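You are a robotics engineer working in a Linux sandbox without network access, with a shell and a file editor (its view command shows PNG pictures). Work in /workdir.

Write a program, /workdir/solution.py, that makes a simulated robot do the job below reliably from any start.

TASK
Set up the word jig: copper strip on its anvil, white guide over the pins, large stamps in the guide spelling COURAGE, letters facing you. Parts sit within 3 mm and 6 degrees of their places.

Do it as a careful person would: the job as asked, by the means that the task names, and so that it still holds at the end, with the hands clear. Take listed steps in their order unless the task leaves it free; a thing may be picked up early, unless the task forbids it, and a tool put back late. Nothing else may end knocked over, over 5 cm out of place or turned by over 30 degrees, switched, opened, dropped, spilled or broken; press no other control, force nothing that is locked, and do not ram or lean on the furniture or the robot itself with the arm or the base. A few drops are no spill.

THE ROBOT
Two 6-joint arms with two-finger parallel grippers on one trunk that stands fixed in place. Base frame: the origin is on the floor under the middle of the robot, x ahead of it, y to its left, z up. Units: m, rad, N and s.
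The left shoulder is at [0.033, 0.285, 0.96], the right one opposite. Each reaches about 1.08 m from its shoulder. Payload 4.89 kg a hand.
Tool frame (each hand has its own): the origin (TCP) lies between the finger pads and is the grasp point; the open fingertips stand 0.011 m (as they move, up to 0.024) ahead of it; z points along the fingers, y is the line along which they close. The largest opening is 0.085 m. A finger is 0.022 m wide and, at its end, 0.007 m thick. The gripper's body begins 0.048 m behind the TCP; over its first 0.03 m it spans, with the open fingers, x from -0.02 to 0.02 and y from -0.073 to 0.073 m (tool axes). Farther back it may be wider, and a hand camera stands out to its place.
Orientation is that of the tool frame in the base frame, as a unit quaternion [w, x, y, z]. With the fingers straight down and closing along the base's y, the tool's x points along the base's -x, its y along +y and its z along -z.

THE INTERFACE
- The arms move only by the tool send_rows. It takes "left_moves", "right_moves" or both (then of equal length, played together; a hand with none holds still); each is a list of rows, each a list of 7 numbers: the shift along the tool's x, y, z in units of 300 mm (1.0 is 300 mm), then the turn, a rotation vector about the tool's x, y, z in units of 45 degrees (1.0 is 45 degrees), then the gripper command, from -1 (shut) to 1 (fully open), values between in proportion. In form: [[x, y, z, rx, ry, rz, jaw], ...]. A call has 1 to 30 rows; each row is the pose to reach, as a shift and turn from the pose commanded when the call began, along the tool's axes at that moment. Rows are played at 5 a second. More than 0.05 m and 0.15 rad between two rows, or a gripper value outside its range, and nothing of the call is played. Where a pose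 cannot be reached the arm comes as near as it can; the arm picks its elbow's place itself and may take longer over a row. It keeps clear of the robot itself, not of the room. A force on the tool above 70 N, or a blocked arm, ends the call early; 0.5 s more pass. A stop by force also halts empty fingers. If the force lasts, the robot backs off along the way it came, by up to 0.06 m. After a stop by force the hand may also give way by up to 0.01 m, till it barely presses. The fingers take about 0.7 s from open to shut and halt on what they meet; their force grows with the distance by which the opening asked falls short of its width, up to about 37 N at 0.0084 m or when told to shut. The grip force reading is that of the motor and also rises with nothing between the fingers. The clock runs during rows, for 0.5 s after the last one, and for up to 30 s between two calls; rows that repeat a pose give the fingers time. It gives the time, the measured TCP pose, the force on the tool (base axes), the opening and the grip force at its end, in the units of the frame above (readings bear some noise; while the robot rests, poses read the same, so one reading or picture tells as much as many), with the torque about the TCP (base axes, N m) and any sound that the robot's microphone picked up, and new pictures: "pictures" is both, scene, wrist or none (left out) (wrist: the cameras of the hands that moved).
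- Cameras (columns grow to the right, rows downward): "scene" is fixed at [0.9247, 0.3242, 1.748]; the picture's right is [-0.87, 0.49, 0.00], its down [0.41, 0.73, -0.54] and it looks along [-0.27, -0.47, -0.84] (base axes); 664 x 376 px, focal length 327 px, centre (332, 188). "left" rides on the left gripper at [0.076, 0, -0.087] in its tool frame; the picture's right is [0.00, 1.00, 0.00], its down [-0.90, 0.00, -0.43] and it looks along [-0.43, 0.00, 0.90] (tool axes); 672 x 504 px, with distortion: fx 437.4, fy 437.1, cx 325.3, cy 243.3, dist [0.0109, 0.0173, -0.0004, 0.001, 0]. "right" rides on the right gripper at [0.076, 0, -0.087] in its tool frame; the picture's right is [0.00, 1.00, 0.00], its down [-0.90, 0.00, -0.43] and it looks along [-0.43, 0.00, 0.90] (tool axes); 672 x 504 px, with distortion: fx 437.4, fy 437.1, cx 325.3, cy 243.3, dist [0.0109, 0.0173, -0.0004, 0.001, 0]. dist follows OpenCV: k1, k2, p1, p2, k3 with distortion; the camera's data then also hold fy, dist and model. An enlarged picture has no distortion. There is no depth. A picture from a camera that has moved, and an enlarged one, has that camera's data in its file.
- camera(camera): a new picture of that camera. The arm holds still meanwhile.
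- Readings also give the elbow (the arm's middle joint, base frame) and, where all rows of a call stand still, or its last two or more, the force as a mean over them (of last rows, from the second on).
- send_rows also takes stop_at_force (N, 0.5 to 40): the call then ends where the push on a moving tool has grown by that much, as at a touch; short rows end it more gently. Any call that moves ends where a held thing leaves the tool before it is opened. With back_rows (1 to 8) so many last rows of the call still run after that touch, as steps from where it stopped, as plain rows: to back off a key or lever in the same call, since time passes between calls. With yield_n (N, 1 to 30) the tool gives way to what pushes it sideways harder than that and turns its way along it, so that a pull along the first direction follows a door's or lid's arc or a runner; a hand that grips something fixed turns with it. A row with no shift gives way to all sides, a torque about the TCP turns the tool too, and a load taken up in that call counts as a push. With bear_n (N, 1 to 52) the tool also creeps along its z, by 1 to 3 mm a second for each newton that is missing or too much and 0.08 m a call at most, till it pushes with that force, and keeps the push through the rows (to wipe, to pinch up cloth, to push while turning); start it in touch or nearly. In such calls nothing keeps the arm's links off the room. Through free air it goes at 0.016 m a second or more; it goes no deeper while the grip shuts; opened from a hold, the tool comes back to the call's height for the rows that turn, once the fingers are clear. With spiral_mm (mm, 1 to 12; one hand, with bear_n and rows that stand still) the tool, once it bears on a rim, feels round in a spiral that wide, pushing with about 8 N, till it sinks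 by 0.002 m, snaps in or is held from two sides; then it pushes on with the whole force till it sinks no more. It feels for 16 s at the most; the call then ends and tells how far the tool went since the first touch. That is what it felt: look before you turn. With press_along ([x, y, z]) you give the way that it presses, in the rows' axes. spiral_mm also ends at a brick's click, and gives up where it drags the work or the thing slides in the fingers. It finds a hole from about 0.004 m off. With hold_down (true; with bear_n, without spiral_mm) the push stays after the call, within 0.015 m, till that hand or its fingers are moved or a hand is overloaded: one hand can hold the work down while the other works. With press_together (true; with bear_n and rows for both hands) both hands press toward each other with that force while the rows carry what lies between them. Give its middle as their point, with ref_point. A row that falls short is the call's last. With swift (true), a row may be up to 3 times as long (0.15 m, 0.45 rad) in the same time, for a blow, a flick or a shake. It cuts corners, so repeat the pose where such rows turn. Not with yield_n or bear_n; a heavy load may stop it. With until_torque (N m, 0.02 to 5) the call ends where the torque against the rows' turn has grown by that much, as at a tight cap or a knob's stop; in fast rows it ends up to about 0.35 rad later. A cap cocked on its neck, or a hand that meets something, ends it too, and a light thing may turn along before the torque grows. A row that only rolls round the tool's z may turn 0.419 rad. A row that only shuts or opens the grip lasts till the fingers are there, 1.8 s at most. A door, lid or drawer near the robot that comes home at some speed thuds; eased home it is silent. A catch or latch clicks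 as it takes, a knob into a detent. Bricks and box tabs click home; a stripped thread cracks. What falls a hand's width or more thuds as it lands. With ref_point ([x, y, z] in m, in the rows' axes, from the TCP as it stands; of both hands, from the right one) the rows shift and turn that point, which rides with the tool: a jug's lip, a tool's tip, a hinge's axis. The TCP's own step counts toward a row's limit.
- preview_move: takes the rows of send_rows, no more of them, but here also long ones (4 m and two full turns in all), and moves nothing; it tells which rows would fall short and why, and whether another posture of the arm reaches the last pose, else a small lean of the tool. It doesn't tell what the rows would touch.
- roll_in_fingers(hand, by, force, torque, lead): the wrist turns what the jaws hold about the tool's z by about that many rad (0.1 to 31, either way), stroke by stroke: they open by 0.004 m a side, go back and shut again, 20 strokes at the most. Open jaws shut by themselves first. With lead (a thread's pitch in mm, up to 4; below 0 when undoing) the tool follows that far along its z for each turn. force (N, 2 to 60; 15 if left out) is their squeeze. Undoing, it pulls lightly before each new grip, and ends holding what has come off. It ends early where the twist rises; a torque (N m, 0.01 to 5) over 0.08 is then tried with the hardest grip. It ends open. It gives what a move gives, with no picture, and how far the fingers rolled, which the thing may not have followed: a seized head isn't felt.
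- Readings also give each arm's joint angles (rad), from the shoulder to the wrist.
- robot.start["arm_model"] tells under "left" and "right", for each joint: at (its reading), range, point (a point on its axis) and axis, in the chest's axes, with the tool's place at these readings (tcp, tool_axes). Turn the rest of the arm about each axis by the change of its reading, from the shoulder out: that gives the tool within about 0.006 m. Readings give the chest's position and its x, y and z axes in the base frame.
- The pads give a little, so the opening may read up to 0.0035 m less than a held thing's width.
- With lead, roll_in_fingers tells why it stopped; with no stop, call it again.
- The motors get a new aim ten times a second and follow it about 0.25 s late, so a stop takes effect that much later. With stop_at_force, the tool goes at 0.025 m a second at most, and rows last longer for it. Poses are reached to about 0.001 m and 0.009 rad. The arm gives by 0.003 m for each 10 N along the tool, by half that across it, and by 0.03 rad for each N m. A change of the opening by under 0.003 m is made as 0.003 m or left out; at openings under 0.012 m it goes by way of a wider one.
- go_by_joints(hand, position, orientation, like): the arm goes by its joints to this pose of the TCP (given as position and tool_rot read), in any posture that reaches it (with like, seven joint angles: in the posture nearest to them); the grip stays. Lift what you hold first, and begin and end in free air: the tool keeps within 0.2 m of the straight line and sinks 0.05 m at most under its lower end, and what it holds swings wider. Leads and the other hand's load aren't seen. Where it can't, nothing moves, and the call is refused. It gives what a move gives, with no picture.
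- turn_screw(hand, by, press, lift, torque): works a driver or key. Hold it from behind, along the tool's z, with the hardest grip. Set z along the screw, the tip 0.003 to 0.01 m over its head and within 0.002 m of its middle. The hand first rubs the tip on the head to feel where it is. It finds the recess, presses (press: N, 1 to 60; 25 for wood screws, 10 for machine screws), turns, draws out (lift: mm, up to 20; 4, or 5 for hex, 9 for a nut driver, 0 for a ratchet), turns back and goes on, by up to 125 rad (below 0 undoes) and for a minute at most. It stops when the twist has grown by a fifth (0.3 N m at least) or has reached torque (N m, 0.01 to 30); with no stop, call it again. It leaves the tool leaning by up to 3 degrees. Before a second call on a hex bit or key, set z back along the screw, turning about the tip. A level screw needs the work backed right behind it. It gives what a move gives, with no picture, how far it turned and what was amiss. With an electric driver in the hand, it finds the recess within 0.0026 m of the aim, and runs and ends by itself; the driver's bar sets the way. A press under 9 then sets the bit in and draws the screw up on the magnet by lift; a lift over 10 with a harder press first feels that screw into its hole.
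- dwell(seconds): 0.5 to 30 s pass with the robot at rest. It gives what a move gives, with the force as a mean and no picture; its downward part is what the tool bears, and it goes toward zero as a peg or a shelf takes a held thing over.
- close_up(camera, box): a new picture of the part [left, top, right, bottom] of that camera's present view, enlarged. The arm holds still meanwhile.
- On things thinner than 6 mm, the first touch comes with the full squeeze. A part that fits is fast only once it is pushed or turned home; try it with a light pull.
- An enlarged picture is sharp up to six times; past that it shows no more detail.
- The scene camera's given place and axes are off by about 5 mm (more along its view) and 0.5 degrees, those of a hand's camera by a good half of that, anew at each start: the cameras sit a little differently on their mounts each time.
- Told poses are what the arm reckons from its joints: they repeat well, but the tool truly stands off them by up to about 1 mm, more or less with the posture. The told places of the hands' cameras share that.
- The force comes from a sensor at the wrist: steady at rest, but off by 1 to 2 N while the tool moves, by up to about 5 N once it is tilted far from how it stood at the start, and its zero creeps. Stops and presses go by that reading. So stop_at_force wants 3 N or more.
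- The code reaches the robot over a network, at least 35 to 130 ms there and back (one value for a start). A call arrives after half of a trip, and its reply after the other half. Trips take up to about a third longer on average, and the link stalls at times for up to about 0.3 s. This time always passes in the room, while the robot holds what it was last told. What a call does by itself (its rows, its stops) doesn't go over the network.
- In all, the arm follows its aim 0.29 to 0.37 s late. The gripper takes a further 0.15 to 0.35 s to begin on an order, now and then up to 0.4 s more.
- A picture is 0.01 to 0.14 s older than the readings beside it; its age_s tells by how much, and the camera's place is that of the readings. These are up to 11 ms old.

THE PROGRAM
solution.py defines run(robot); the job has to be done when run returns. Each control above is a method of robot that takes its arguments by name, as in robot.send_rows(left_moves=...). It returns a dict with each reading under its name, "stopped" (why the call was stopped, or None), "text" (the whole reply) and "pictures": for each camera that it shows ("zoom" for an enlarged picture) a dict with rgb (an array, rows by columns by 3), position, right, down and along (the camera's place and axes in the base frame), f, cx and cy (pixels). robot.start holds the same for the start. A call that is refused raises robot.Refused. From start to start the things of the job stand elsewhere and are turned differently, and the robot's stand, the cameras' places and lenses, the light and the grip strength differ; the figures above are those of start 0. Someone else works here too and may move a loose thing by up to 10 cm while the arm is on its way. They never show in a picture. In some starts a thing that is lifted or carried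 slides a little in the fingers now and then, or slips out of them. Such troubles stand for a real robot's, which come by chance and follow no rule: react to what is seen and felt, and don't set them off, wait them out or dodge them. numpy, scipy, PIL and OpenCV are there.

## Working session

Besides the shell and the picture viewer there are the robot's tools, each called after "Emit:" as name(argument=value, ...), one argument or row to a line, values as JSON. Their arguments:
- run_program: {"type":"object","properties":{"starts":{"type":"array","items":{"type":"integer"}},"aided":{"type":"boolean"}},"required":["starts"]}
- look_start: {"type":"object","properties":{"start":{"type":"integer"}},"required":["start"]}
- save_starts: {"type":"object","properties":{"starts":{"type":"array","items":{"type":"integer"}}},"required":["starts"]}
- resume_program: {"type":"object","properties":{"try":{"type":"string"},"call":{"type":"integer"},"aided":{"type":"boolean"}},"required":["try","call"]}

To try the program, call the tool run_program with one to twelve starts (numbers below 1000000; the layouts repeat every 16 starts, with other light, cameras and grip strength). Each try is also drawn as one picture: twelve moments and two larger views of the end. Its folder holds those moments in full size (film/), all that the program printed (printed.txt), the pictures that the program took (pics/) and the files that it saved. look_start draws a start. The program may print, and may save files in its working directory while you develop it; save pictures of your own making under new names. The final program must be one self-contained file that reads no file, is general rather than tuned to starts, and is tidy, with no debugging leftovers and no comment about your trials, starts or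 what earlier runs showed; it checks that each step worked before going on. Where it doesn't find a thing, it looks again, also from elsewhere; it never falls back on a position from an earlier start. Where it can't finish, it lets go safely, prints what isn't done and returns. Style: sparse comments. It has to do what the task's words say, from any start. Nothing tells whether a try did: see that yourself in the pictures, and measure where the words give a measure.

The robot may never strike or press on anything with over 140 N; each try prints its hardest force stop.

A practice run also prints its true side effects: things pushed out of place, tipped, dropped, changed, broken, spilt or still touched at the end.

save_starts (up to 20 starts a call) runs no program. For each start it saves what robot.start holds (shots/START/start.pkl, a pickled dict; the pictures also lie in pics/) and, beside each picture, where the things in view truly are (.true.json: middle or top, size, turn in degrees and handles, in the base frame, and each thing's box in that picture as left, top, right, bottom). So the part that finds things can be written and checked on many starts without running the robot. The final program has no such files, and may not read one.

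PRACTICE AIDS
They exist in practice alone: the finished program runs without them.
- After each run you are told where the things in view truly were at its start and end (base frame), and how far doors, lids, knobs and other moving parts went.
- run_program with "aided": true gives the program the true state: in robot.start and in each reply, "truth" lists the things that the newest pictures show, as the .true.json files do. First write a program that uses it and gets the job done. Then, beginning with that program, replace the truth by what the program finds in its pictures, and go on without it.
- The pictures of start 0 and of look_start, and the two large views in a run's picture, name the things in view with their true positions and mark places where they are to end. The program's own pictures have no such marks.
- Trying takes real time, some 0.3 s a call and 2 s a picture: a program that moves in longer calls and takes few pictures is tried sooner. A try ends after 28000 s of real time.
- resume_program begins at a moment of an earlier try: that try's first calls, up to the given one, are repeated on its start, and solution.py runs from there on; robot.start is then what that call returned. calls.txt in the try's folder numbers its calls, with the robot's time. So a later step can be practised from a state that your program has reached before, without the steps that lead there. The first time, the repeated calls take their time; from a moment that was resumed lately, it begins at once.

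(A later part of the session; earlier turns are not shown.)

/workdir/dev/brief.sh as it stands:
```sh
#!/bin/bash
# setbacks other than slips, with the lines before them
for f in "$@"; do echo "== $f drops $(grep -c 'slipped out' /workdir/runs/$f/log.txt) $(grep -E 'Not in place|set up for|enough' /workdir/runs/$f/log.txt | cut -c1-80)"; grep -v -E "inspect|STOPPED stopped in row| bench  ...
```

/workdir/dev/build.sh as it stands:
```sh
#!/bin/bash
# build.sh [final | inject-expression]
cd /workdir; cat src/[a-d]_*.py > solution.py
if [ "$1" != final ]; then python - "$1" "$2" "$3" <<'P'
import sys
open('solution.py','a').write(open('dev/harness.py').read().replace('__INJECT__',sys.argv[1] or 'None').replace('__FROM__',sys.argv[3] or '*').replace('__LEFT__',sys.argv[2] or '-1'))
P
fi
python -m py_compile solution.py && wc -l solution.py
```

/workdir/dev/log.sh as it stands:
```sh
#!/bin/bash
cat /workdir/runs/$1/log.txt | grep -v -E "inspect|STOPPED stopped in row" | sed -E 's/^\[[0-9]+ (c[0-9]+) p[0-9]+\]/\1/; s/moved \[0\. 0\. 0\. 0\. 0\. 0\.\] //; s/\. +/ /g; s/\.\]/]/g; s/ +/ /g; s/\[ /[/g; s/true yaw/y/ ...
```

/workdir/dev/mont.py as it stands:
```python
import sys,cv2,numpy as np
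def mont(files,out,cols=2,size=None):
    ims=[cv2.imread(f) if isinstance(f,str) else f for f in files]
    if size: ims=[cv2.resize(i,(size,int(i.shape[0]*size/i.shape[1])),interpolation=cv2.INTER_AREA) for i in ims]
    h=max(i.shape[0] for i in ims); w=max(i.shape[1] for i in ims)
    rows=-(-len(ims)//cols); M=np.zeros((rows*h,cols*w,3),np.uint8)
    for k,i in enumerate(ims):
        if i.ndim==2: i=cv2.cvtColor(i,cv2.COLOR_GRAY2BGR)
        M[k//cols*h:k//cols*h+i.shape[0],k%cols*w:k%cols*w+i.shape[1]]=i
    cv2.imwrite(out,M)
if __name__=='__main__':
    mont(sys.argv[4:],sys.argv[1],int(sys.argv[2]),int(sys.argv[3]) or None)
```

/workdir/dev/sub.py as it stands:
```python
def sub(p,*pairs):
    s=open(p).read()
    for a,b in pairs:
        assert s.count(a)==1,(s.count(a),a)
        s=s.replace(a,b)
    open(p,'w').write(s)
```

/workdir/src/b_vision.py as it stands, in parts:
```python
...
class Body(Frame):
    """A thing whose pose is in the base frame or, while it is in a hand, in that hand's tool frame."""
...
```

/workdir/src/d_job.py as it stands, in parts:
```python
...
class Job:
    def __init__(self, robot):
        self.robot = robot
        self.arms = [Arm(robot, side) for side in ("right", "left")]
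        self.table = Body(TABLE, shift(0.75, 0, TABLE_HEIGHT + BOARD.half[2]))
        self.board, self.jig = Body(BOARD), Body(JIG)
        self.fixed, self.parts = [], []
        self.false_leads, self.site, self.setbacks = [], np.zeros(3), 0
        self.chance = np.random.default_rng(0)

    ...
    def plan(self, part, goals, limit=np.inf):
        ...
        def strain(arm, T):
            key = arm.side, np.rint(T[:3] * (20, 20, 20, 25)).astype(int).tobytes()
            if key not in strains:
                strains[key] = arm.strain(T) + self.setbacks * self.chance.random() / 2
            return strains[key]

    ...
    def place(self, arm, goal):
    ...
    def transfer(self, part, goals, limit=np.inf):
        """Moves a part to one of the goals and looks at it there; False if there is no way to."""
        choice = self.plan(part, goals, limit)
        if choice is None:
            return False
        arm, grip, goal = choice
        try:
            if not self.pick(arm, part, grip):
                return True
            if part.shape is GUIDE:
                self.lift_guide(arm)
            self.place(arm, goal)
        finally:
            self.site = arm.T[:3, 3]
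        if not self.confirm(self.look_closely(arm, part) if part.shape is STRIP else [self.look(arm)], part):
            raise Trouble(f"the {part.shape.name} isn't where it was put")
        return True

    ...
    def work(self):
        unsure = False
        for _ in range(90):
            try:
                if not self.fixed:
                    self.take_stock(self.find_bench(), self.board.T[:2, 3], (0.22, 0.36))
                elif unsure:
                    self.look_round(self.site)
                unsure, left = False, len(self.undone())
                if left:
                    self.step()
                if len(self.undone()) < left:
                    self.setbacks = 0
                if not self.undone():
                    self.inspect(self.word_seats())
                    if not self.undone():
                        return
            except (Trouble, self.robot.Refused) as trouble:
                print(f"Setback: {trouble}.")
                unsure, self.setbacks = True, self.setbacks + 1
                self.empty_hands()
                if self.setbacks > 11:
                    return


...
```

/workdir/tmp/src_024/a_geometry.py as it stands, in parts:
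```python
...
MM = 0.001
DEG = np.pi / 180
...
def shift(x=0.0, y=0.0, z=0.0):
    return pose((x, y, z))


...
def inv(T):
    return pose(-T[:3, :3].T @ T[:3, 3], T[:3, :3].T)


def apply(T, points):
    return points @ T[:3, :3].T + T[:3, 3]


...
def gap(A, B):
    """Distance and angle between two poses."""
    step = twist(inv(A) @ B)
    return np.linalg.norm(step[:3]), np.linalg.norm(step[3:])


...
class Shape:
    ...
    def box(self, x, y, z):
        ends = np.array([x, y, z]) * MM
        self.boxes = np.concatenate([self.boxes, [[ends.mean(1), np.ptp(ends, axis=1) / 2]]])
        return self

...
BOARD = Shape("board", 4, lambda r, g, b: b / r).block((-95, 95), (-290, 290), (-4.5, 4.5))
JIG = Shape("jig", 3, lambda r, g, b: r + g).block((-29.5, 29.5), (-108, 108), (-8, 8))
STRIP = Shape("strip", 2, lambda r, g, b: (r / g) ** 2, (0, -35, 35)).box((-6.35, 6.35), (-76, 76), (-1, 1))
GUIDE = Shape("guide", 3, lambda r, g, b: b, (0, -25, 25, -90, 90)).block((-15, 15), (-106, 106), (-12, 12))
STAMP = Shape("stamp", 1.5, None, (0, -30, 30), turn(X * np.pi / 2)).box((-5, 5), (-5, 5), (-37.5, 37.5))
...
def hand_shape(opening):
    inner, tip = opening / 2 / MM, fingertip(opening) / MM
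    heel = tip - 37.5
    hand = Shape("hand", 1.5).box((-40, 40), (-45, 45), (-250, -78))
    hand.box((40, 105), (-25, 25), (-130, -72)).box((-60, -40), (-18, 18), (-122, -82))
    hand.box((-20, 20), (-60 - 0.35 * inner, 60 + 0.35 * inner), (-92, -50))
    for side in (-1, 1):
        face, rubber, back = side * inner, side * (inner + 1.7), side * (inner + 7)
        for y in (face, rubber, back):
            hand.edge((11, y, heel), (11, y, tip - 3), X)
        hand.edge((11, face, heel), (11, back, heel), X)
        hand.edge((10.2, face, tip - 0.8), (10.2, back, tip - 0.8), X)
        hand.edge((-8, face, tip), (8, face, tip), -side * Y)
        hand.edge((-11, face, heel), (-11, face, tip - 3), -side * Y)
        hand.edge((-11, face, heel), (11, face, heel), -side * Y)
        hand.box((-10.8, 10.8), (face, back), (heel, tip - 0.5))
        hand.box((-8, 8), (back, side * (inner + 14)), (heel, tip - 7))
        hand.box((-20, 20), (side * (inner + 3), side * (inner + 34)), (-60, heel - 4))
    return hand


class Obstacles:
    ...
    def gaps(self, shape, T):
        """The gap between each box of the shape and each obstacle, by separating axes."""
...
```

```bash
cd /workdir && dev/log.sh 030_start88 | tail -48
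```

```text
c496 confirm guide True n1239 s0.72>0.72 [695 50 856] r[0 -0 -0] err[0.4 0.4 -0.9] y -90.0 tilt 0
c496 confirm strip True n0 s0.00>0.00 [696 51 838] r[-0 1 0] err[0.9 1.4 -0.4] y -90.0 tilt 0
c512 candidates stamp 0.52@1 0.08@31 0.04@37 0.03@49
c529 examine stamp G True fit0.83 G:0.90/s0.83 from [752 148 846] to [752 148 846] r[0 -0 -1] err[0.6 0.3 -0.1] y -90.0 tilt 0 axis [-1 -0 100]
c529 plan stamp G left cost 0.8 open 28 depth 18 z [1 0 -100] cam [-2 -100 -0] tip [-0 -2.2 19.5] goal [695 14 876] 0.3s
c532 confirm stamp G True n159 s0.75>0.79 moved [0 -0.5 0.8 -0.2 0.3 0.6] [752 148 847] r[0 0 -1] err[0.6 -0.2 0.7] y -90.0 tilt 0 G:0.94/s0.79
c539 held stamp jig120/0.69 s0.72 w9.9 moved [0 0.8 -0.7 -0.4 -0.2 -0 ] [752 15 915] r[-1 -0 -0] err[0.1 0.7 -0.8] y -90.0 tilt 0
c544 confirm stamp G True n109 s0.49>0.49 [695 14 876] r[0 -0 -0] err[0.3 0.4 -0.4] y -89.0 tilt 0 G:0.93/s0.62
c553 plan stamp E left cost 0.8 open 28 depth 18 z [-0 -0 -100] cam [0 100 -0] tip [0 -4.5 19.5] goal [695 -4 876] 0.4s
c557 confirm stamp E True n122 s0.66>0.66 [780 242 846] r[-0 0 -0] err[0.5 0.3 -0.4] y -90.0 tilt 0 E:0.94/s0.66
c564 INJECTED DROP stamp
[1087 c569] >>> Setback: the stamp slipped out of the fingers.
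c584 bench s0.82 [0 0] s0.70 [0 0]
c584 confirm guide True n1133 s0.68>0.68 [695 50 856] r[0 -0 -0] err[0.4 0.4 -0.9] y -90.0 tilt 0
c584 confirm strip True n0 s0.00>0.00 [696 51 838] r[-0 1 0] err[0.9 1.4 -0.4] y -90.0 tilt 0
c600 candidates stamp 0.54@1 0.22@21 0.20@23 0.08@91
c618 examine stamp E True fit0.78 E:0.93/s0.78 from [758 86 813] to [758 86 813] r[90 3 2] err[1 0.1 -0.9] y 0.0 tilt 90 axis [5 -100 -0]
c618 plan stamp none 3.1s
c618 plan stamp E left cost 2.5 open 85 depth 7 z [-35 -1 -94] cam [-94 -5 35] tip [-6.7 1.8 -0 ] goal [790 100 813] 3.2s
c622 confirm stamp E False n194 s0.04>0.04 [758 86 813] r[90 3 2] err[-20 47.1 -0.9] y 0.0 tilt 90
[1202 c622] >>> Setback: the stamp is no longer where it was.
c635 bench s0.81 [0 0] s0.65 [0 0]
c635 confirm guide True n1093 s0.74>0.74 [695 50 856] r[0 -0 -0] err[0.4 0.4 -0.9] y -90.0 tilt 0
c635 confirm strip True n0 s0.00>0.00 [696 51 838] r[-0 1 0] err[0.9 1.4 -0.4] y -90.0 tilt 0
c651 candidates stamp 0.52@2 0.15@21 0.07@115
c669 examine stamp E True fit0.77 E:0.93/s0.77 from [779 40 813] to [779 40 813] r[90 3 3] err[0.7 0.6 -0.8] y 0.0 tilt 90 axis [6 -100 -0]
c669 plan stamp E right cost 2.1 open 28 depth 9 z [-4 62 -79] cam [-4 78 62] tip [0 2.8 7.1] goal [780 -142 846] 2.9s
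c676 confirm stamp E True n116 s0.78>0.78 [779 40 813] r[90 3 3] err[0.7 0.6 -0.8] y 0.0 tilt 90 -:0.00/s0.78
[1305 c682] >>> Setback: the stamp slipped out of the fingers.
c698 bench s0.82 [0 0] s0.74 [0 0]
c698 confirm guide True n1055 s0.73>0.73 [695 50 856] r[0 -0 -0] err[0.4 0.4 -0.9] y -90.0 tilt 0
c698 confirm strip True n0 s0.00>0.00 [696 51 838] r[-0 1 0] err[0.9 1.4 -0.4] y -90.0 tilt 0
c717 candidates stamp 0.49@1 0.11@82 0.07@83
c735 examine stamp E True fit0.75 E:0.93/s0.75 from [760 33 813] to [760 33 813] r[73 67 -74] err[0.1 0.8 -1.1] y 175.0 tilt 90 axis [-9 -100 -1]
c735 plan stamp E right cost 3.7 open 19 depth 7 z [4 50 -86] cam [9 86 50] tip [-3.5 -0 14.2] goal [780 -174 846] 3.2s
c741 confirm stamp E True n128 s0.69>0.76 moved [-0.2 -0.1 0.8 0.1 0.3 0.1] [760 32 813] r[74 68 -73] err[-0 -0.1 -0.9] y 175.0 tilt 90 -:0.00/s0.76
c743 felt 8 short by [1 -0.4 7.1]
[1410 c743] >>> Setback: something is in the way of the fingers at the stamp.
c754 bench s0.82 [0 0] s0.70 [0 0]
c754 confirm guide True n782 s0.74>0.74 [695 50 856] r[0 -0 -0] err[0.4 0.4 -0.9] y -90.0 tilt 0
c754 confirm strip True n0 s0.00>0.00 [696 51 838] r[-0 1 0] err[0.9 1.4 -0.4] y -90.0 tilt 0
c754 confirm stamp E True n661 s0.66>0.66 [760 32 813] r[74 68 -73] err[-0 -0.1 -0.9] y 175.0 tilt 90 -:0.00/s0.66
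c772 plan stamp E left cost 3.7 open 19 depth 7 z [4 51 -86] cam [9 86 51] tip [-3.5 -0 14.2] goal [780 210 846] 3.0s
c776 confirm stamp E True n128 s0.75>0.75 [760 32 813] r[74 68 -73] err[-0 -0.1 -0.9] y 175.0 tilt 90 -:0.00/s0.75
c778 felt 8 short by [1.1 -0.4 6.2]
[1466 c778] >>> Setback: something is in the way of the fingers at the stamp.
[1477 c783] >>> Not in place: E.
c783 end 1544s real, cpu 284
```

```bash
cd /workdir && dev/brief.sh 030_start85 030_start86 030_start87; ls runs/030_start88 runs/030_start88/pics | tail -12
```

```text
== 030_start85 drops 3 [1047 c561] >>> The jig is set up for COURAGE.
c100 plan stamp C left cost 0.8 open 28 depth 18 z [-0 -0 -100] cam [0 100 -0] tip [0 -4.5 19.5] goal [695 104 875] 0.5s
c106 confirm stamp C True n117 s0.71>0.71 [781 274 845] r[-0 0 -0] err[0.5 0.3 -0.8] y -90.0 tilt 0 C:0.98/s0.71
c111 INJECTED DROP stamp
c116 lag left 6 rows [0.8 6.2] [738 186 897]
== 030_start86 drops 3 [990 c548] >>> The jig is set up for COURAGE.
c253 plan stamp U right cost 0.8 open 28 depth 18 z [-0 -0 -100] cam [-0 -100 0] tip [-0 -4.5 19.5] goal [745 18 876] 0.5s
c257 confirm stamp U True n118 s0.59>0.59 [829 -256 846] r[-0 0 -0] err[-0.6 -0.1 -0.4] y -90.0 tilt 0 U:0.98/s0.70
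c263 INJECTED DROP stamp
c268 lag right 3 rows [0.9 6.1] [801 -115 898]
== 030_start87 drops 7 [1566 c786] >>> The jig is set up for COURAGE.
c80 plan guide left cost 0.6 open 48 depth 18 z [0 -34 -94] cam [0 94 -34] tip [-0 -0 -2.2] goal [796 99 855] 0.5s
c83 confirm guide True n262 s0.75>0.75 [896 100 820] r[-0 -0 0] err[1.2 0 -0.8] y -90.0 tilt 0
c89 held guide jig92/0.55 s0.74 w30.0 moved [0.1 0.1 -0.5 0.4 0.2 -0 ] [896 100 829] r[0 0 0] err[1 0.2 -0.8] y -90.0 tilt 1
[186 c90] >>> Setback: the guide slipped out of the fingers.
--
c562 plan stamp A left cost 0.8 open 28 depth 18 z [-0 -0 -100] cam [-0 100 -0] tip [-0 -4.5 19.5] goal [796 81 875] 0.5s
c568 confirm stamp A True n115 s0.67>0.67 [881 356 845] r[-0 0 0] err[0.9 -0.3 -1.1] y -90.0 tilt 0 A:0.98/s0.67
c573 INJECTED DROP stamp
c578 lag left 7 rows [0.7 6.5] [837 234 897]
819_zoom.json
819_zoom.png
823_zoom.json
823_zoom.png
824_zoom.json
824_zoom.png
827_zoom.json
827_zoom.png
828_zoom.json
828_zoom.png
832_zoom.json
832_zoom.png
```

```bash
cd /workdir && sed -n '736,748p;772,783p' runs/030_start88/calls.txt | cut -c1-260; ls runs/030_start88/film; ls runs/030_start88/pics | grep png | tail -22 | tr '\n' ' '; grep -n "c743\|c778" runs/030_start88/log.txt | cut -c1-400
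```

```text
736 1398.5 s send_rows
737 1399.5 s send_rows
738 1400.6 s send_rows
739 1405.1 s send_rows
740 1407.2 s send_rows
741 1407.2 s close_up
742 1408.5 s send_rows
743 1410.2 s send_rows
744 1412.2 s send_rows
745 1414.0 s send_rows
746 1416.5 s send_rows
747 1417.5 s send_rows
748 1417.6 s close_up
772 1451.9 s close_up
773 1460.2 s send_rows
774 1461.1 s send_rows
775 1463.2 s send_rows
776 1463.2 s close_up
777 1464.4 s send_rows
778 1466.3 s send_rows
779 1467.4 s send_rows
780 1469.5 s send_rows
781 1471.2 s send_rows
782 1475.7 s send_rows
783 1476.7 s send_rows
00_0s.png
01_31s.png
02_102s.png
03_168s.png
04_235s.png
05_340s.png
06_491s.png
07_695s.png
08_903s.png
09_1119s.png
10_1328s.png
11_1477s.png
772_zoom.png 776_zoom.png 777_zoom.png 781_zoom.png 782_zoom.png 785_zoom.png 786_zoom.png 789_zoom.png 790_zoom.png 797_zoom.png 804_zoom.png 807_zoom.png 810_zoom.png 814_zoom.png 815_zoom.png 818_zoom.png 819_zoom.png 823_zoom.png 824_zoom.png 827_zoom.png 828_zoom.png 832_zoom.png 139:[1410 c743 p212]   felt 8 short by [ 1.  -0.4  7.1]
140:[1410 c743] >>> Setback: something is in the way of the fingers at the stamp.
149:[1466 c778 p224]   felt 8 short by [ 1.1 -0.4  6.2]
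150:[1466 c778] >>> Setback: something is in the way of the fingers at the stamp.
```

View /workdir/runs/030_start88/film.png

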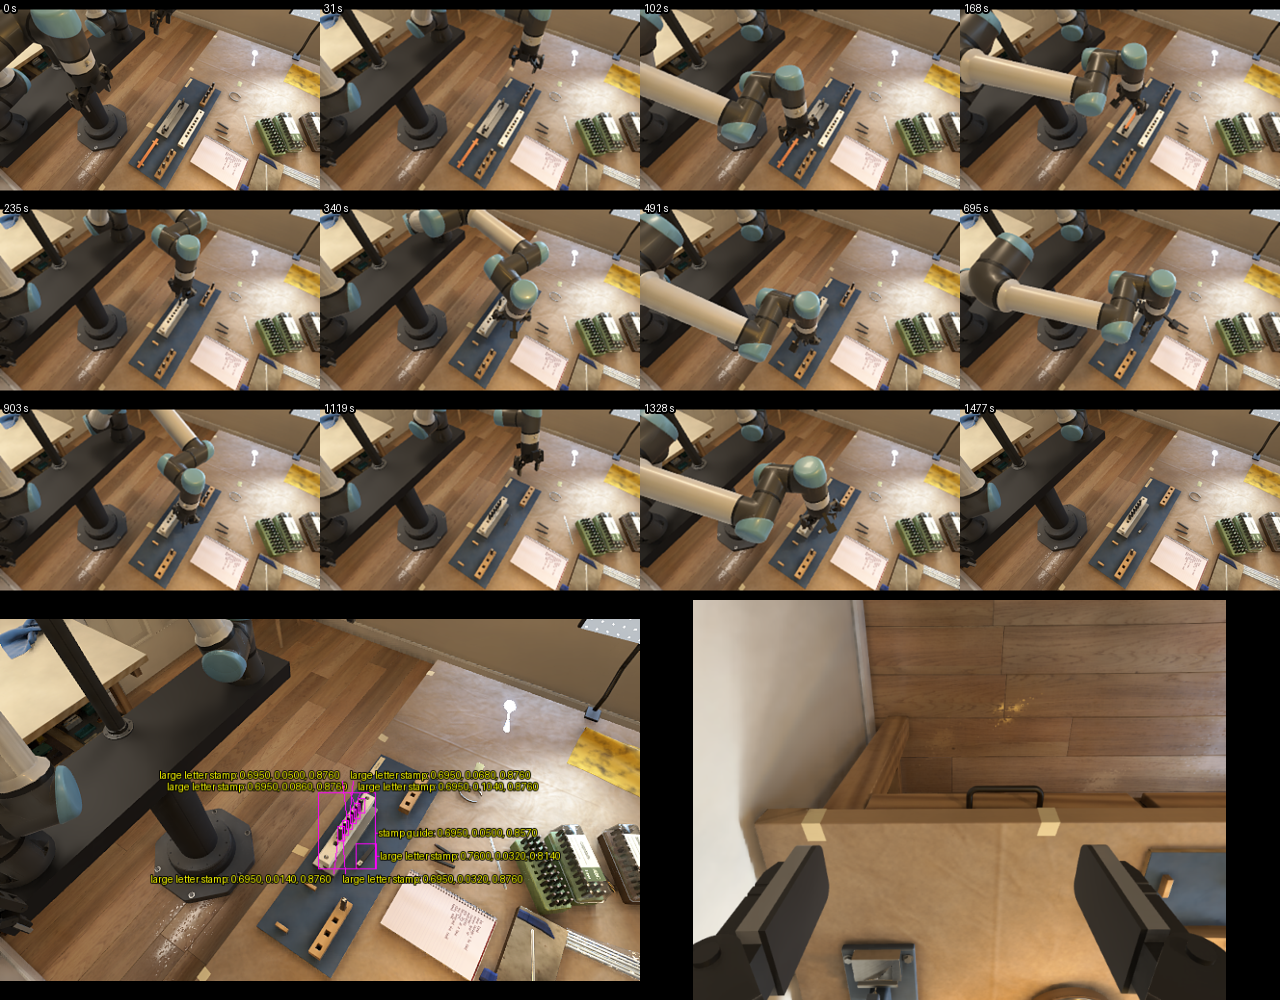

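```bash
cd /workdir && cat > dev/t37.py <<'E'
import sys,pickle,numpy as np
src=''.join(open(f'src/{n}').read() for n in ('a_geometry.py','b_vision.py','c_motion.py','d_job.py')); exec(src)
np.set_printoptions(suppress=True,precision=1,linewidth=200)
D=pickle.load(open('runs/030_start88/dumps.pkl','rb'))
d=[x for x in D if x['calls']==776][-1]
S={s.name:s for s in (BOARD,JIG,STRIP,GUIDE,STAMP)}
B=[Body(S[b['shape']],b['T']) for b in d['known']]
T=d['views'][0]['T']; print(T[:3]*1000, d['views'][0]['opening'])
st=B[-1]; print([ (b.shape.name,(b.T[:3,3]*1000).round()) for b in B])
names=[(b.shape.name,i,(b.T[:3,3]*1000).round()) for b in B for i in range(len(b.shape.boxes))]
for dz in (19,12.8):
  g=Obstacles(B).gaps(hand_shape(0.019),shift(z=-dz*MM)@T)
  idx=np.dstack(np.unravel_index(np.argsort(g.ravel())[:8],g.shape))[0]
  for o,h in idx: print(dz,names[o],'hand box',h,hand_shape(0.019).boxes[h]*1000,round(g[o,h]*1000,1)) if 0 else print(dz,names[o],'box',h,round(g[o,h]*1000,1))
for b in B[2:]:
  if b.shape is STAMP: print(b.T[:3,3]*1000, apply(inv(shift(z=-12.8*MM)@T), apply(b.T,np.array([[5,5,37.5],[5,-5,37.5]])*MM)).ravel()*1000)
g=B[[b.shape for b in B].index(GUIDE)]
print('guide edge', apply(inv(shift(z=-12.8*MM)@T), apply(g.T,np.array([[15,y,12] for y in (-106,-80,-60,-40,-20,0)])*MM))*1000)
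E
python dev/t37.py; ls dev; grep -rn "hand_shape\|finger" dev/*.md tmp/*.md 2>/dev/null | head
```

```text
[[  89.1  994.9   47.1  759.6]
 [ 853.6 -100.6  511.2    4.8]
 [ 513.3   -5.3 -858.2  855.3]] 0.0191
[('board', array([735.,  50., 804.])), ('jig', array([695.,  50., 816.])), ('guide', array([695.,  50., 856.])), ('strip', array([696.,  51., 838.])), ('stamp', array([760.,  32., 813.])), ('stamp', array([ 780., -110.,  846.])), ('stamp', array([695., 104., 876.])), ('stamp', array([695.,  86., 876.])), ('stamp', array([695.,  68., 876.])), ('stamp', array([695.,  50., 876.])), ('stamp', array([695.,  32., 876.])), ('stamp', array([695.,  14., 876.]))]
19 ('guide', 0, array([695.,  50., 856.])) box 3 1.2
19 ('guide', 0, array([695.,  50., 856.])) box 6 2.0
19 ('board', 0, array([735.,  50., 804.])) box 7 2.2
19 ('stamp', 0, array([760.,  32., 813.])) box 4 2.3
19 ('board', 0, array([735.,  50., 804.])) box 4 2.3
19 ('jig', 6, array([695.,  50., 816.])) box 3 3.4
19 ('stamp', 0, array([760.,  32., 813.])) box 7 6.6
19 ('stamp', 0, array([695.,  14., 876.])) box 3 6.8
12.8 ('guide', 0, array([695.,  50., 856.])) box 6 2.3
12.8 ('stamp', 0, array([760.,  32., 813.])) box 4 2.4
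12.8 ('jig', 6, array([695.,  50., 816.])) box 3 6.5
12.8 ('stamp', 0, array([760.,  32., 813.])) box 7 6.6
12.8 ('stamp', 0, array([695.,  14., 876.])) box 3 6.8
12.8 ('guide', 0, array([695.,  50., 856.])) box 3 7.4
12.8 ('jig', 4, array([695.,  50., 816.])) box 6 8.2
12.8 ('board', 0, array([735.,  50., 804.])) box 7 8.4
[760.   31.9 813.1] [-26.8   2.9  24.6 -26.8  -7.1  24.6]
[ 780.3 -109.7  845.6] [-70.4  36.4 -89.5 -78.9  37.4 -94.6]
[695.4 104.4 875.6] [120.2 -69.9  -9.8 111.7 -68.9 -14.9]
[695.4  86.4 875.6] [104.9 -68.1 -19.   96.3 -67.1 -24.1]
[695.4  68.4 875.6] [ 89.5 -66.3 -28.2  81.  -65.3 -33.3]
[695.4  50.4 875.6] [ 74.1 -64.5 -37.4  65.6 -63.5 -42.5]
[695.3  32.4 875.6] [ 58.8 -62.7 -46.6  50.2 -61.7 -51.7]
[695.3  14.4 875.6] [ 43.4 -60.9 -55.8  34.9 -59.9 -60.9]
guide edge [[-42.8 -43.2 -55.1]
 [-20.6 -45.8 -41.8]
 [ -3.6 -47.8 -31.6]
 [ 13.5 -49.8 -21.3]
 [ 30.6 -51.8 -11.1]
 [ 47.7 -53.8  -0.9]]
ba.py
base.py
brief.sh
build.sh
collect.py
cut.sh
exp_head.py
harness.py
lib.py
log.sh
meas1.py
mont.py
reach.py
rec.sh
show.py
sub.py
t1.py
t10.py
t11.py
t12.py
t13.py
t14.py
t15.py
t16.py
t17.py
t18.py
t19.py
t2.py
t20.py
t21.py
t22.py
t23.py
t24.py
t25.py
t26.py
t27.py
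t28.py
t29.py
t3.py
t30.py
t31.py
t32.py
t33.py
t34.py
t35.py
t36.py
t37.py
t4.py
t5.py
t6.py
t7.py
t8.py
t9.py
tri.py
v7.py
```

View /workdir/runs/030_start88/pics/832_zoom.png

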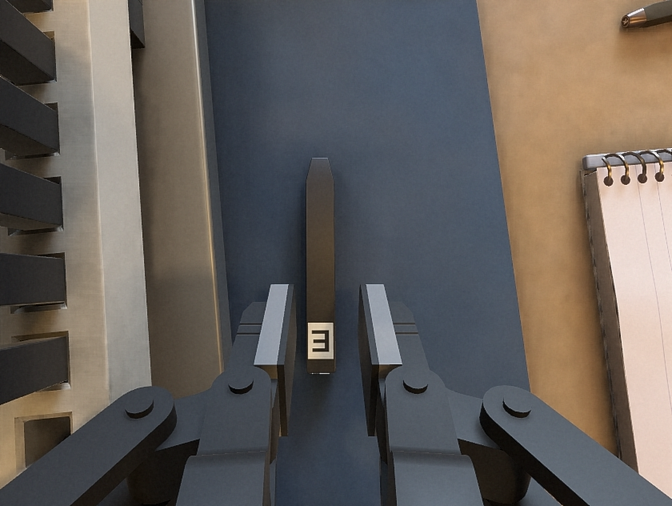

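```bash
cd /workdir && python - <<'E'
exec(open('dev/sub.py').read())
sub('src/a_geometry.py',
("""(-60, heel - 4))
""","""(-60, heel - 4))
        hand.box((-14, 14), (side * (inner + 20), side * (50 + 0.55 * inner)), (-55, -41))
        hand.box((-14, 14), (side * (inner + 20), side * (43 + 0.7 * inner)), (-55, heel - 17))
"""))
sub('src/d_job.py',
("self.false_leads, self.site, self.setbacks = [], np.zeros(3), 0","self.false_leads, self.dead_ends, self.site, self.setbacks = [], [], np.zeros(3), 0"),
("""                strains[key] = arm.strain(T) + self.setbacks * self.chance.random() / 2
""","""                failures = sum(np.less(gap(T, end), (0.03, 8 * DEG)).all() for end in self.dead_ends)
                strains[key] = arm.strain(T) + 2 * failures + self.setbacks * self.chance.random() / 2
"""),
("""            self.place(arm, goal)
        finally:""","""            self.place(arm, goal)
        except Trouble:
            self.dead_ends.append(arm.T)
            raise
        finally:"""),
("""                    self.setbacks = 0
""","""                    self.setbacks, self.dead_ends = 0, []
"""))
E
python dev/t37.py | sed -n '5,22p'; cat dev/t31.py | head -40
```

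```text
19 ('guide', 0, array([695.,  50., 856.])) box 7 -3.5
19 ('guide', 0, array([695.,  50., 856.])) box 8 -3.4
19 ('guide', 0, array([695.,  50., 856.])) box 3 1.2
19 ('guide', 0, array([695.,  50., 856.])) box 6 2.0
19 ('board', 0, array([735.,  50., 804.])) box 9 2.2
19 ('stamp', 0, array([760.,  32., 813.])) box 4 2.3
19 ('board', 0, array([735.,  50., 804.])) box 4 2.3
19 ('jig', 6, array([695.,  50., 816.])) box 3 3.4
12.8 ('guide', 0, array([695.,  50., 856.])) box 8 -3.1
12.8 ('guide', 0, array([695.,  50., 856.])) box 6 2.3
12.8 ('stamp', 0, array([760.,  32., 813.])) box 4 2.4
12.8 ('guide', 0, array([695.,  50., 856.])) box 7 2.7
12.8 ('jig', 6, array([695.,  50., 816.])) box 3 6.5
12.8 ('stamp', 0, array([760.,  32., 813.])) box 9 6.6
12.8 ('stamp', 0, array([695.,  14., 876.])) box 3 6.8
12.8 ('guide', 0, array([695.,  50., 856.])) box 3 7.4
[760.   31.9 813.1] [-26.8   2.9  24.6 -26.8  -7.1  24.6]
[ 780.3 -109.7  845.6] [-70.4  36.4 -89.5 -78.9  37.4 -94.6]
exec(open('/workdir/dev/lib.py').read())
class R: start=pickle.load(open('/workdir/shots/0/start.pkl','rb'))
d=pickle.load(open('/workdir/runs/023_start63/dumps.pkl','rb'))[-1]
j=job_from([unsnap(b) for b in d['known']]); j.arms=[Arm(R,s) for s in ('right','left')]
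st=j.fallen_stamps()[0]; print(mmdeg(st.T))
def tr(part,goals,limit=np.inf):
    t=time.time(); r=j.plan(part,goals,limit)
    if r: arm,g,goal=r; T=part.T@g.T; print(arm.side,round(g.cost,1),g.opening,T[:3,2],T[:3,0],'tip',(inv(part.T)@T@shift(z=fingertip(g.width)))[:3,3]/MM,mmdeg(goal),round(time.time()-t))
    else: print('none',round(time.time()-t))
    return bool(r)
j.transfer=tr; j.inspect=lambda s:0
j.stand_up(st)
```

```bash
cd /workdir && sed 's/023_start63/030_start88/' dev/t31.py > dev/t38.py && python dev/t38.py; cat dev/t22.py
```

```text
[759.97  31.95 813.13  73.53  67.54 -73.35]
# graspability of fallen stamps
exec(open('/workdir/dev/lib.py').read())
from multiprocessing import Pool
class R: start=pickle.load(open('/workdir/shots/8/start.pkl','rb'))
def mk(J,n):
    j=Job(R); j.board.T=shift(J[0]+0.04,J[1],0.8045); j.jig.T=shift(*J,0.817); j.table.T=j.board.T.copy(); j.fixed=[j.board,j.jig]
    j.parts=[Body(STRIP,j.seat(STRIP)),Body(GUIDE,j.seat(GUIDE))]
    for l,s in zip('URONGECA',j.rack_seats()):
        k=WORD.find(l)
        if k==n: continue
        b=Body(STAMP,j.word_seats()[k] if 0<=k<n else s); b.letter=l if k>=0 else None; j.parts.append(b)
    return j
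def sample(seed):
    rng=np.random.default_rng(seed); J=(rng.choice([0.645,0.745,0.795]),rng.choice([-0.05,0,0.05,0.1])); n=rng.integers(7); j=mk(J,n); ob=j.obstacles()
    y=rng.uniform(-0.2,0.2); yaw=rng.uniform(0,2*np.pi) if rng.random()<0.5 else rng.normal(np.pi*rng.integers(2),0.35)
    x=rng.uniform(0.0,0.08)
    for dx in sorted(np.arange(-0.1,0.1,0.001),key=abs):
        T=shift(J[0]+x+dx,J[1]+y,0.814)@turn(Z*yaw)@STAMP.lying@QUARTERS[rng.integers(4)]
        if ob.gaps(STAMP,T).min()>-1e-5: break
    b=Body(STAMP,T); b.letter=WORD[n]; j.parts.append(b); return j,b
def desc(part,c):
    if c is None: return 'none'
    arm,g,goal=c; return f"{arm.side[0]} w{g.width/MM:.0f} o{g.opening/MM:.0f} d{np.linalg.norm(g.approach)/MM-12:.0f} roll{gap(g.T,g.holding)[1]/DEG:.0f} tilt{np.arccos(-0.999999*(part.T@g.T)[2,2])/DEG:.0f}>{np.arccos(-0.999999*(goal@g.holding)[2,2])/DEG:.0f} c{g.cost:.1f}"
def case(seed):
    j,b=sample(seed); out=[]; t=time.time(); T0=b.T
    def transfer(part,goals,limit=np.inf):
        c=j.plan(part,goals,limit); out.append(desc(part,c))
        if c: part.T=c[2]
        return c is not None
    j.transfer=transfer; j.inspect=lambda s:None; ok=False
    try:
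        for k in range(4):
            if b.letter not in j.undone(): ok=True; break
            j.step()
    except Trouble as e: out.append(str(e))
    return ok,f"{seed} {'ok ' if ok else 'BAD'} J{j.jig.T[:2,3]} {b.letter} at{((T0-j.jig.T)[:2,3]/MM).round()} yaw{np.arctan2(T0[1,2],T0[0,2])/DEG:.0f} {time.time()-t:.0f}s "+' | '.join(out)
if __name__=='__main__':
    res=[]
    with Pool(2) as P:
        for ok,r in P.imap_unordered(case,eval(sys.argv[1])): res.append(ok); print(r,flush=True)
    print(sum(res),len(res))Traceback (most recent call last):
  File "/workdir/dev/t38.py", line 12, in <module>
    j.stand_up(st)
    ~~~~~~~~~~^^^^
  File "/workdir/src/d_job.py", line 533, in stand_up
    if not (self.transfer(stamp, goals, HANDY + 0.5 * (1 + self.setbacks))
            ~~~~~~~~~~~~~^^^^^^^^^^^^^^^^^^^^^^^^^^^^^^^^^^^^^^^^^^^^^^^^^
  File "/workdir/dev/t38.py", line 7, in tr
    t=time.time(); r=j.plan(part,goals,limit)
                     ~~~~~~^^^^^^^^^^^^^^^^^^
  File "/workdir/src/d_job.py", line 373, in plan
    for arm in self.arms if grip.cost + strain(arm, T) < best for cost, goal in goals]
                                        ~~~~~~^^^^^^^^
  File "/workdir/src/d_job.py", line 364, in strain
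    failures = sum(np.less(gap(T, end), (0.03, 8 * DEG)).all() for end in self.dead_ends)
                                                                          ^^^^^^^^^^^^^^
AttributeError: 'Job' object has no attribute 'dead_ends'
```

```bash
cd /workdir && cat dev/lib.py | cut -c1-250 | head -40
```

```text
import sys,glob,pickle,json,time
sys.path.insert(0,'/workdir/dev')
from mont import mont
for _f in sorted(glob.glob('/workdir/src/[a-d]_*.py')): exec(compile(open(_f).read(),_f,'exec'))
np.set_printoptions(suppress=True,linewidth=200,precision=2,legacy="1.25")
def cam_pose(p): return pose(p['position'],Rotation.from_matrix(np.array([p['right'],p['down'],p['along']]).T).as_matrix())
def overlay(view,bodies,others=(),scale=1,text=None,box=None):
    im=view.rgb.astype(np.uint8)[...,::-1].copy()
    if scale!=1: im=cv2.resize(im,None,fx=scale,fy=scale,interpolation=cv2.INTER_CUBIC)
    for b in bodies:
        s=view.visible_edges(b,[*bodies,*others])
        if not len(s): continue
        T=view.from_body(b); px=(view.project(apply(T,s[:,0]))+0.5)*scale-0.5; ok=view.match_edges(T,s,0.5*MM)[3]
        for (u,v),o in zip(px,ok): cv2.circle(im,(int(u*16),int(v*16)),12,(0,255,0) if o>0.4 else (0,0,255),-1,cv2.LINE_AA,4)
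    if box: im=im[box[1]*scale:box[3]*scale,box[0]*scale:box[2]*scale].copy()
    if text: cv2.putText(im,text,(5,20),0,0.6,(255,0,255),2)
    return im
def mmdeg(T):
    d=twist(T); return np.r_[d[:3]/MM,d[3:]/DEG].round(2)
def load7(s):
    out=[o for o in pickle.load(open(f'/workdir/runs/007_start{s}/out.pkl','rb')) if o['tag']!='test']
    mounts={}; views=[]
    for o in out:
        o['pic']['rgb']=cv2.imdecode(o['pic']['rgb'],1)
        T=pose(o['p'],o['R']); told=inv(T)@cam_pose(o['pic'])
        m=mounts.setdefault(o['side'],Frame(told)); m.told=getattr(m,'told',told)
        v=View(o['pic'],cam_pose(o['pic'])@inv(m.told),m,Body(hand_shape(o['w']),in_hand=True)); v.tag=o['tag']; v.side=o['side']; v.truth=o['truth']; views.append(v)
    return views,mounts
def truth_of(truth,name):
    return [o for o in truth if o['name']==name]
def bench(J):
    x,y=J[:2]
    return [Body(BOARD,shift(x+0.04,y,0.8045)),Body(JIG,shift(x,y,0.817))]
SHAPES={s.name:s for s in (BOARD,JIG,STRIP,GUIDE,STAMP)}
def unsnap(b):
    B=Body(SHAPES[b['shape']],b['T'],b['in_hand']); B.letter=b['letter']; return B
class Run:
    def __init__(s,name):
        s.dir=glob.glob(f'/workdir/runs/{name}')[0]; s.d=pickle.load(open(s.dir+'/dumps.pkl','rb'))
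        s.files=sorted((f for f in glob.glob(s.dir+'/pics/*.png') if not f.split('/')[-1].startswith('000')),key=lambda f:int(f.split('/')[-1].split('_')[0]))
```

```bash
cd /workdir && tail -n +41 dev/lib.py | cut -c1-250; grep -n "false_leads" dev/lib.py | head -3; sed -i 's/j\.false_leads *= *\[\]/j.false_leads=[]; j.dead_ends=[]/' dev/lib.py; grep -c dead_ends dev/lib.py; python dev/t38.py
```

```text
    def view(s,v):
        rgb=cv2.imread(s.files[v['pic']-1])[...,::-1]
        V=View(dict(rgb=rgb,f=v['f'],cx=v['centre'][0],cy=v['centre'][1]),v['T'],Frame(v['mount']),Body(hand_shape(v['opening']),in_hand=True)); V.told=v['told']; V.pic=v['pic']; V.opening=v['opening']; return V
    def get(s,i):
        d=s.d[i]; views=[s.view(v) for v in d['views']]; known=[unsnap(b) for b in d['known']]
        return d,views,known
def job_from(known):
    j=Job.__new__(Job); j.fixed=[b for b in known if b.shape in (BOARD,JIG)]; j.board,j.jig=j.fixed; j.parts=[b for b in known if b not in j.fixed]
    j.table=Body(TABLE,shift(*j.board.T[:3,3])); j.setbacks=0; j.false_leads=[]; j.chance=np.random.default_rng(0); return j
NAMES = {'strip': ('copper strip',), 'guide': ('stamp guide',), 'stamp': ('large letter stamp', 'spare letter stamp')}
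def terr(truth,shape,T):
    c=[np.linalg.norm(T[:3,3]-o['centre'])/MM for o in truth if o['name'] in NAMES[shape.name]]
    return min(c) if c else -1
49:    j.table=Body(TABLE,shift(*j.board.T[:3,3])); j.setbacks=0; j.false_leads=[]; j.chance=np.random.default_rng(0); return j
1
[759.97  31.95 813.13  73.53  67.54 -73.35]
none 3
right 2.1 0.085 [-0.01  0.01 -1.  ] [ 1.   -0.09 -0.01] tip [2.   6.75 0.  ] [790.4   50.29 813.05  69.3   69.27 -69.3 ] 3
```

```bash
cd /workdir && timeout 560 python dev/t22.py "range(70)" > tmp/t22.out 2>&1; grep -c " ok " tmp/t22.out; grep BAD tmp/t22.out | cut -c1-200; tail -1 tmp/t22.out; grep -c "|.*|.*|" tmp/t22.out
```

```text
22
20 ok  J[0.8 0. ] O at[  16. -151.] yaw-82 65s none | r w10 o28 d7 roll0 tilt10>10 c2.2 | l w10 o28 d9 roll0 tilt55>35 c1.8 | l w10 o28 d18 roll0 tilt10>10 c0.9
13
```

```bash
cd /workdir && cut -c1-190 tmp/t22.out; pkill -f t22.py; dev/build.sh 'drops(strip=1, guide=1)' 7
```

```text
0 ok  J[0.8  0.05] R at[  34. -184.] yaw-157 5s r w10 o28 d9 roll0 tilt30>60 c1.7 | r w10 o19 d18 roll0 tilt0>0 c1.4
1 ok  J[0.74 0.05] G at[  46. -142.] yaw108 54s none | l w10 o28 d7 roll0 tilt10>10 c1.7 | l w10 o28 d9 roll0 tilt38>52 c1.8 | l w10 o28 d18 roll0 tilt0>0 c0.8
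2 ok  J[0.8 0. ] C at[ 58. 126.] yaw126 62s none | l w75 o85 d7 roll0 tilt0>0 c2.1 | l w10 o28 d9 roll0 tilt38>52 c1.8 | l w10 o28 d18 roll0 tilt0>0 c0.8
4 ok  J[0.8 0.1] E at[ 30. 190.] yaw129 4s l w10 o28 d9 roll0 tilt30>60 c1.7 | l w10 o28 d18 roll0 tilt0>0 c0.8
3 ok  J[ 0.8  -0.05] O at[ 41. 121.] yaw-99 58s none | l w10 o28 d7 roll0 tilt0>0 c1.4 | l w10 o28 d7 roll0 tilt30>60 c2.7 | l w10 o28 d18 roll0 tilt10>10 c0.9
5 ok  J[0.8 0.1] C at[48.  6.] yaw-71 72s none | l w75 o85 d9 roll0 tilt10>10 c3.5 | l w10 o28 d7 roll0 tilt30>60 c2.7
6 ok  J[0.74 0.05] R at[ 51. -52.] yaw-95 48s none | r w75 o85 d7 roll0 tilt0>0 c2.1 | l w10 o28 d9 roll0 tilt38>52 c1.8 | r w10 o28 d18 roll0 tilt0>0 c0.8
7 ok  J[0.8  0.05] A at[ 70. 110.] yaw18 64s none | l w10 o28 d7 roll0 tilt0>0 c1.4 | l w10 o28 d7 roll0 tilt30>60 c2.5 | l w10 o19 d18 roll0 tilt0>0 c1.4
8 ok  J[0.8 0. ] O at[ 60. -73.] yaw44 61s none | r w10 o28 d7 roll0 tilt10>10 c2.2 | l w10 o28 d9 roll0 tilt55>35 c1.8 | l w10 o19 d18 roll0 tilt10>10 c1.5
9 ok  J[0.74 0.1 ] E at[73. 41.] yaw-67 26s none | l w10 o28 d7 roll0 tilt0>0 c1.4 | r w10 o28 d9 roll0 tilt45>45 c1.8 | r w10 o28 d18 roll0 tilt10>10 c0.9
11 ok  J[ 0.65 -0.05] G at[74. 41.] yaw-37 3s r w10 o28 d9 roll0 tilt30>60 c1.7 | l w10 o19 d18 roll0 tilt0>0 c1.4
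10 ok  J[0.8 0.1] O at[ 33. 131.] yaw95 55s none | l w75 o85 d7 roll0 tilt0>0 c2.1 | l w10 o28 d7 roll0 tilt55>35 c3.0
12 ok  J[0.74 0.  ] E at[  38. -124.] yaw36 51s none | r w10 o19 d7 roll0 tilt10>10 c3.7 | r w10 o28 d9 roll0 tilt38>52 c1.8 | r w10 o28 d18 roll0 tilt0>0 c0.8
13 ok  J[0.8 0.1] G at[ 74. 124.] yaw-62 57s none | l w10 o28 d7 roll0 tilt0>0 c1.4 | l w10 o28 d9 roll0 tilt38>52 c1.8 | l w10 o28 d18 roll0 tilt0>0 c0.8
14 ok  J[0.65 0.1 ] A at[44. 81.] yaw-97 50s none | l w75 o85 d7 roll0 tilt10>10 c3.1 | l w10 o28 d9 roll0 tilt30>60 c1.7 | l w10 o28 d18 roll0 tilt0>0 c0.8
16 ok  J[0.74 0.05] G at[ -22. -162.] yaw134 3s r w10 o28 d9 roll0 tilt55>35 c3.1
15 ok  J[0.8  0.05] A at[ 51. -62.] yaw116 62s none | r w10 o19 d7 roll0 tilt20>20 c3.7 | l w10 o28 d9 roll0 tilt45>45 c1.8 | r w10 o28 d18 roll0 tilt20>20 c1.0
17 ok  J[0.8 0.1] C at[68. 23.] yaw-13 64s none | l w10 o28 d7 roll0 tilt0>0 c1.4 | l w10 o28 d9 roll0 tilt30>60 c1.9
18 ok  J[0.8 0. ] O at[ 45. -88.] yaw-101 59s none | r w75 o85 d7 roll0 tilt10>10 c2.3 | r w10 o28 d9 roll0 tilt45>45 c2.1
19 ok  J[0.74 0.  ] U at[ 66. -90.] yaw22 54s none | r w10 o28 d7 roll0 tilt10>10 c1.6 | l w10 o28 d9 roll0 tilt38>52 c1.8 | l w10 o19 d18 roll0 tilt0>0 c1.4
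21 ok  J[0.65 0.1 ] U at[78. 84.] yaw137 50s none | l w10 o28 d7 roll0 tilt0>0 c1.4 | l w10 o28 d9 roll0 tilt30>60 c1.9
20 ok  J[0.8 0. ] O at[  16. -151.] yaw-82 65s none | r w10 o28 d7 roll0 tilt10>10 c2.2 | l w10 o28 d9 roll0 tilt55>35 c1.8 | l w10 o28 d18 roll0 tilt10>10 c0.9
1650 solution.py
```

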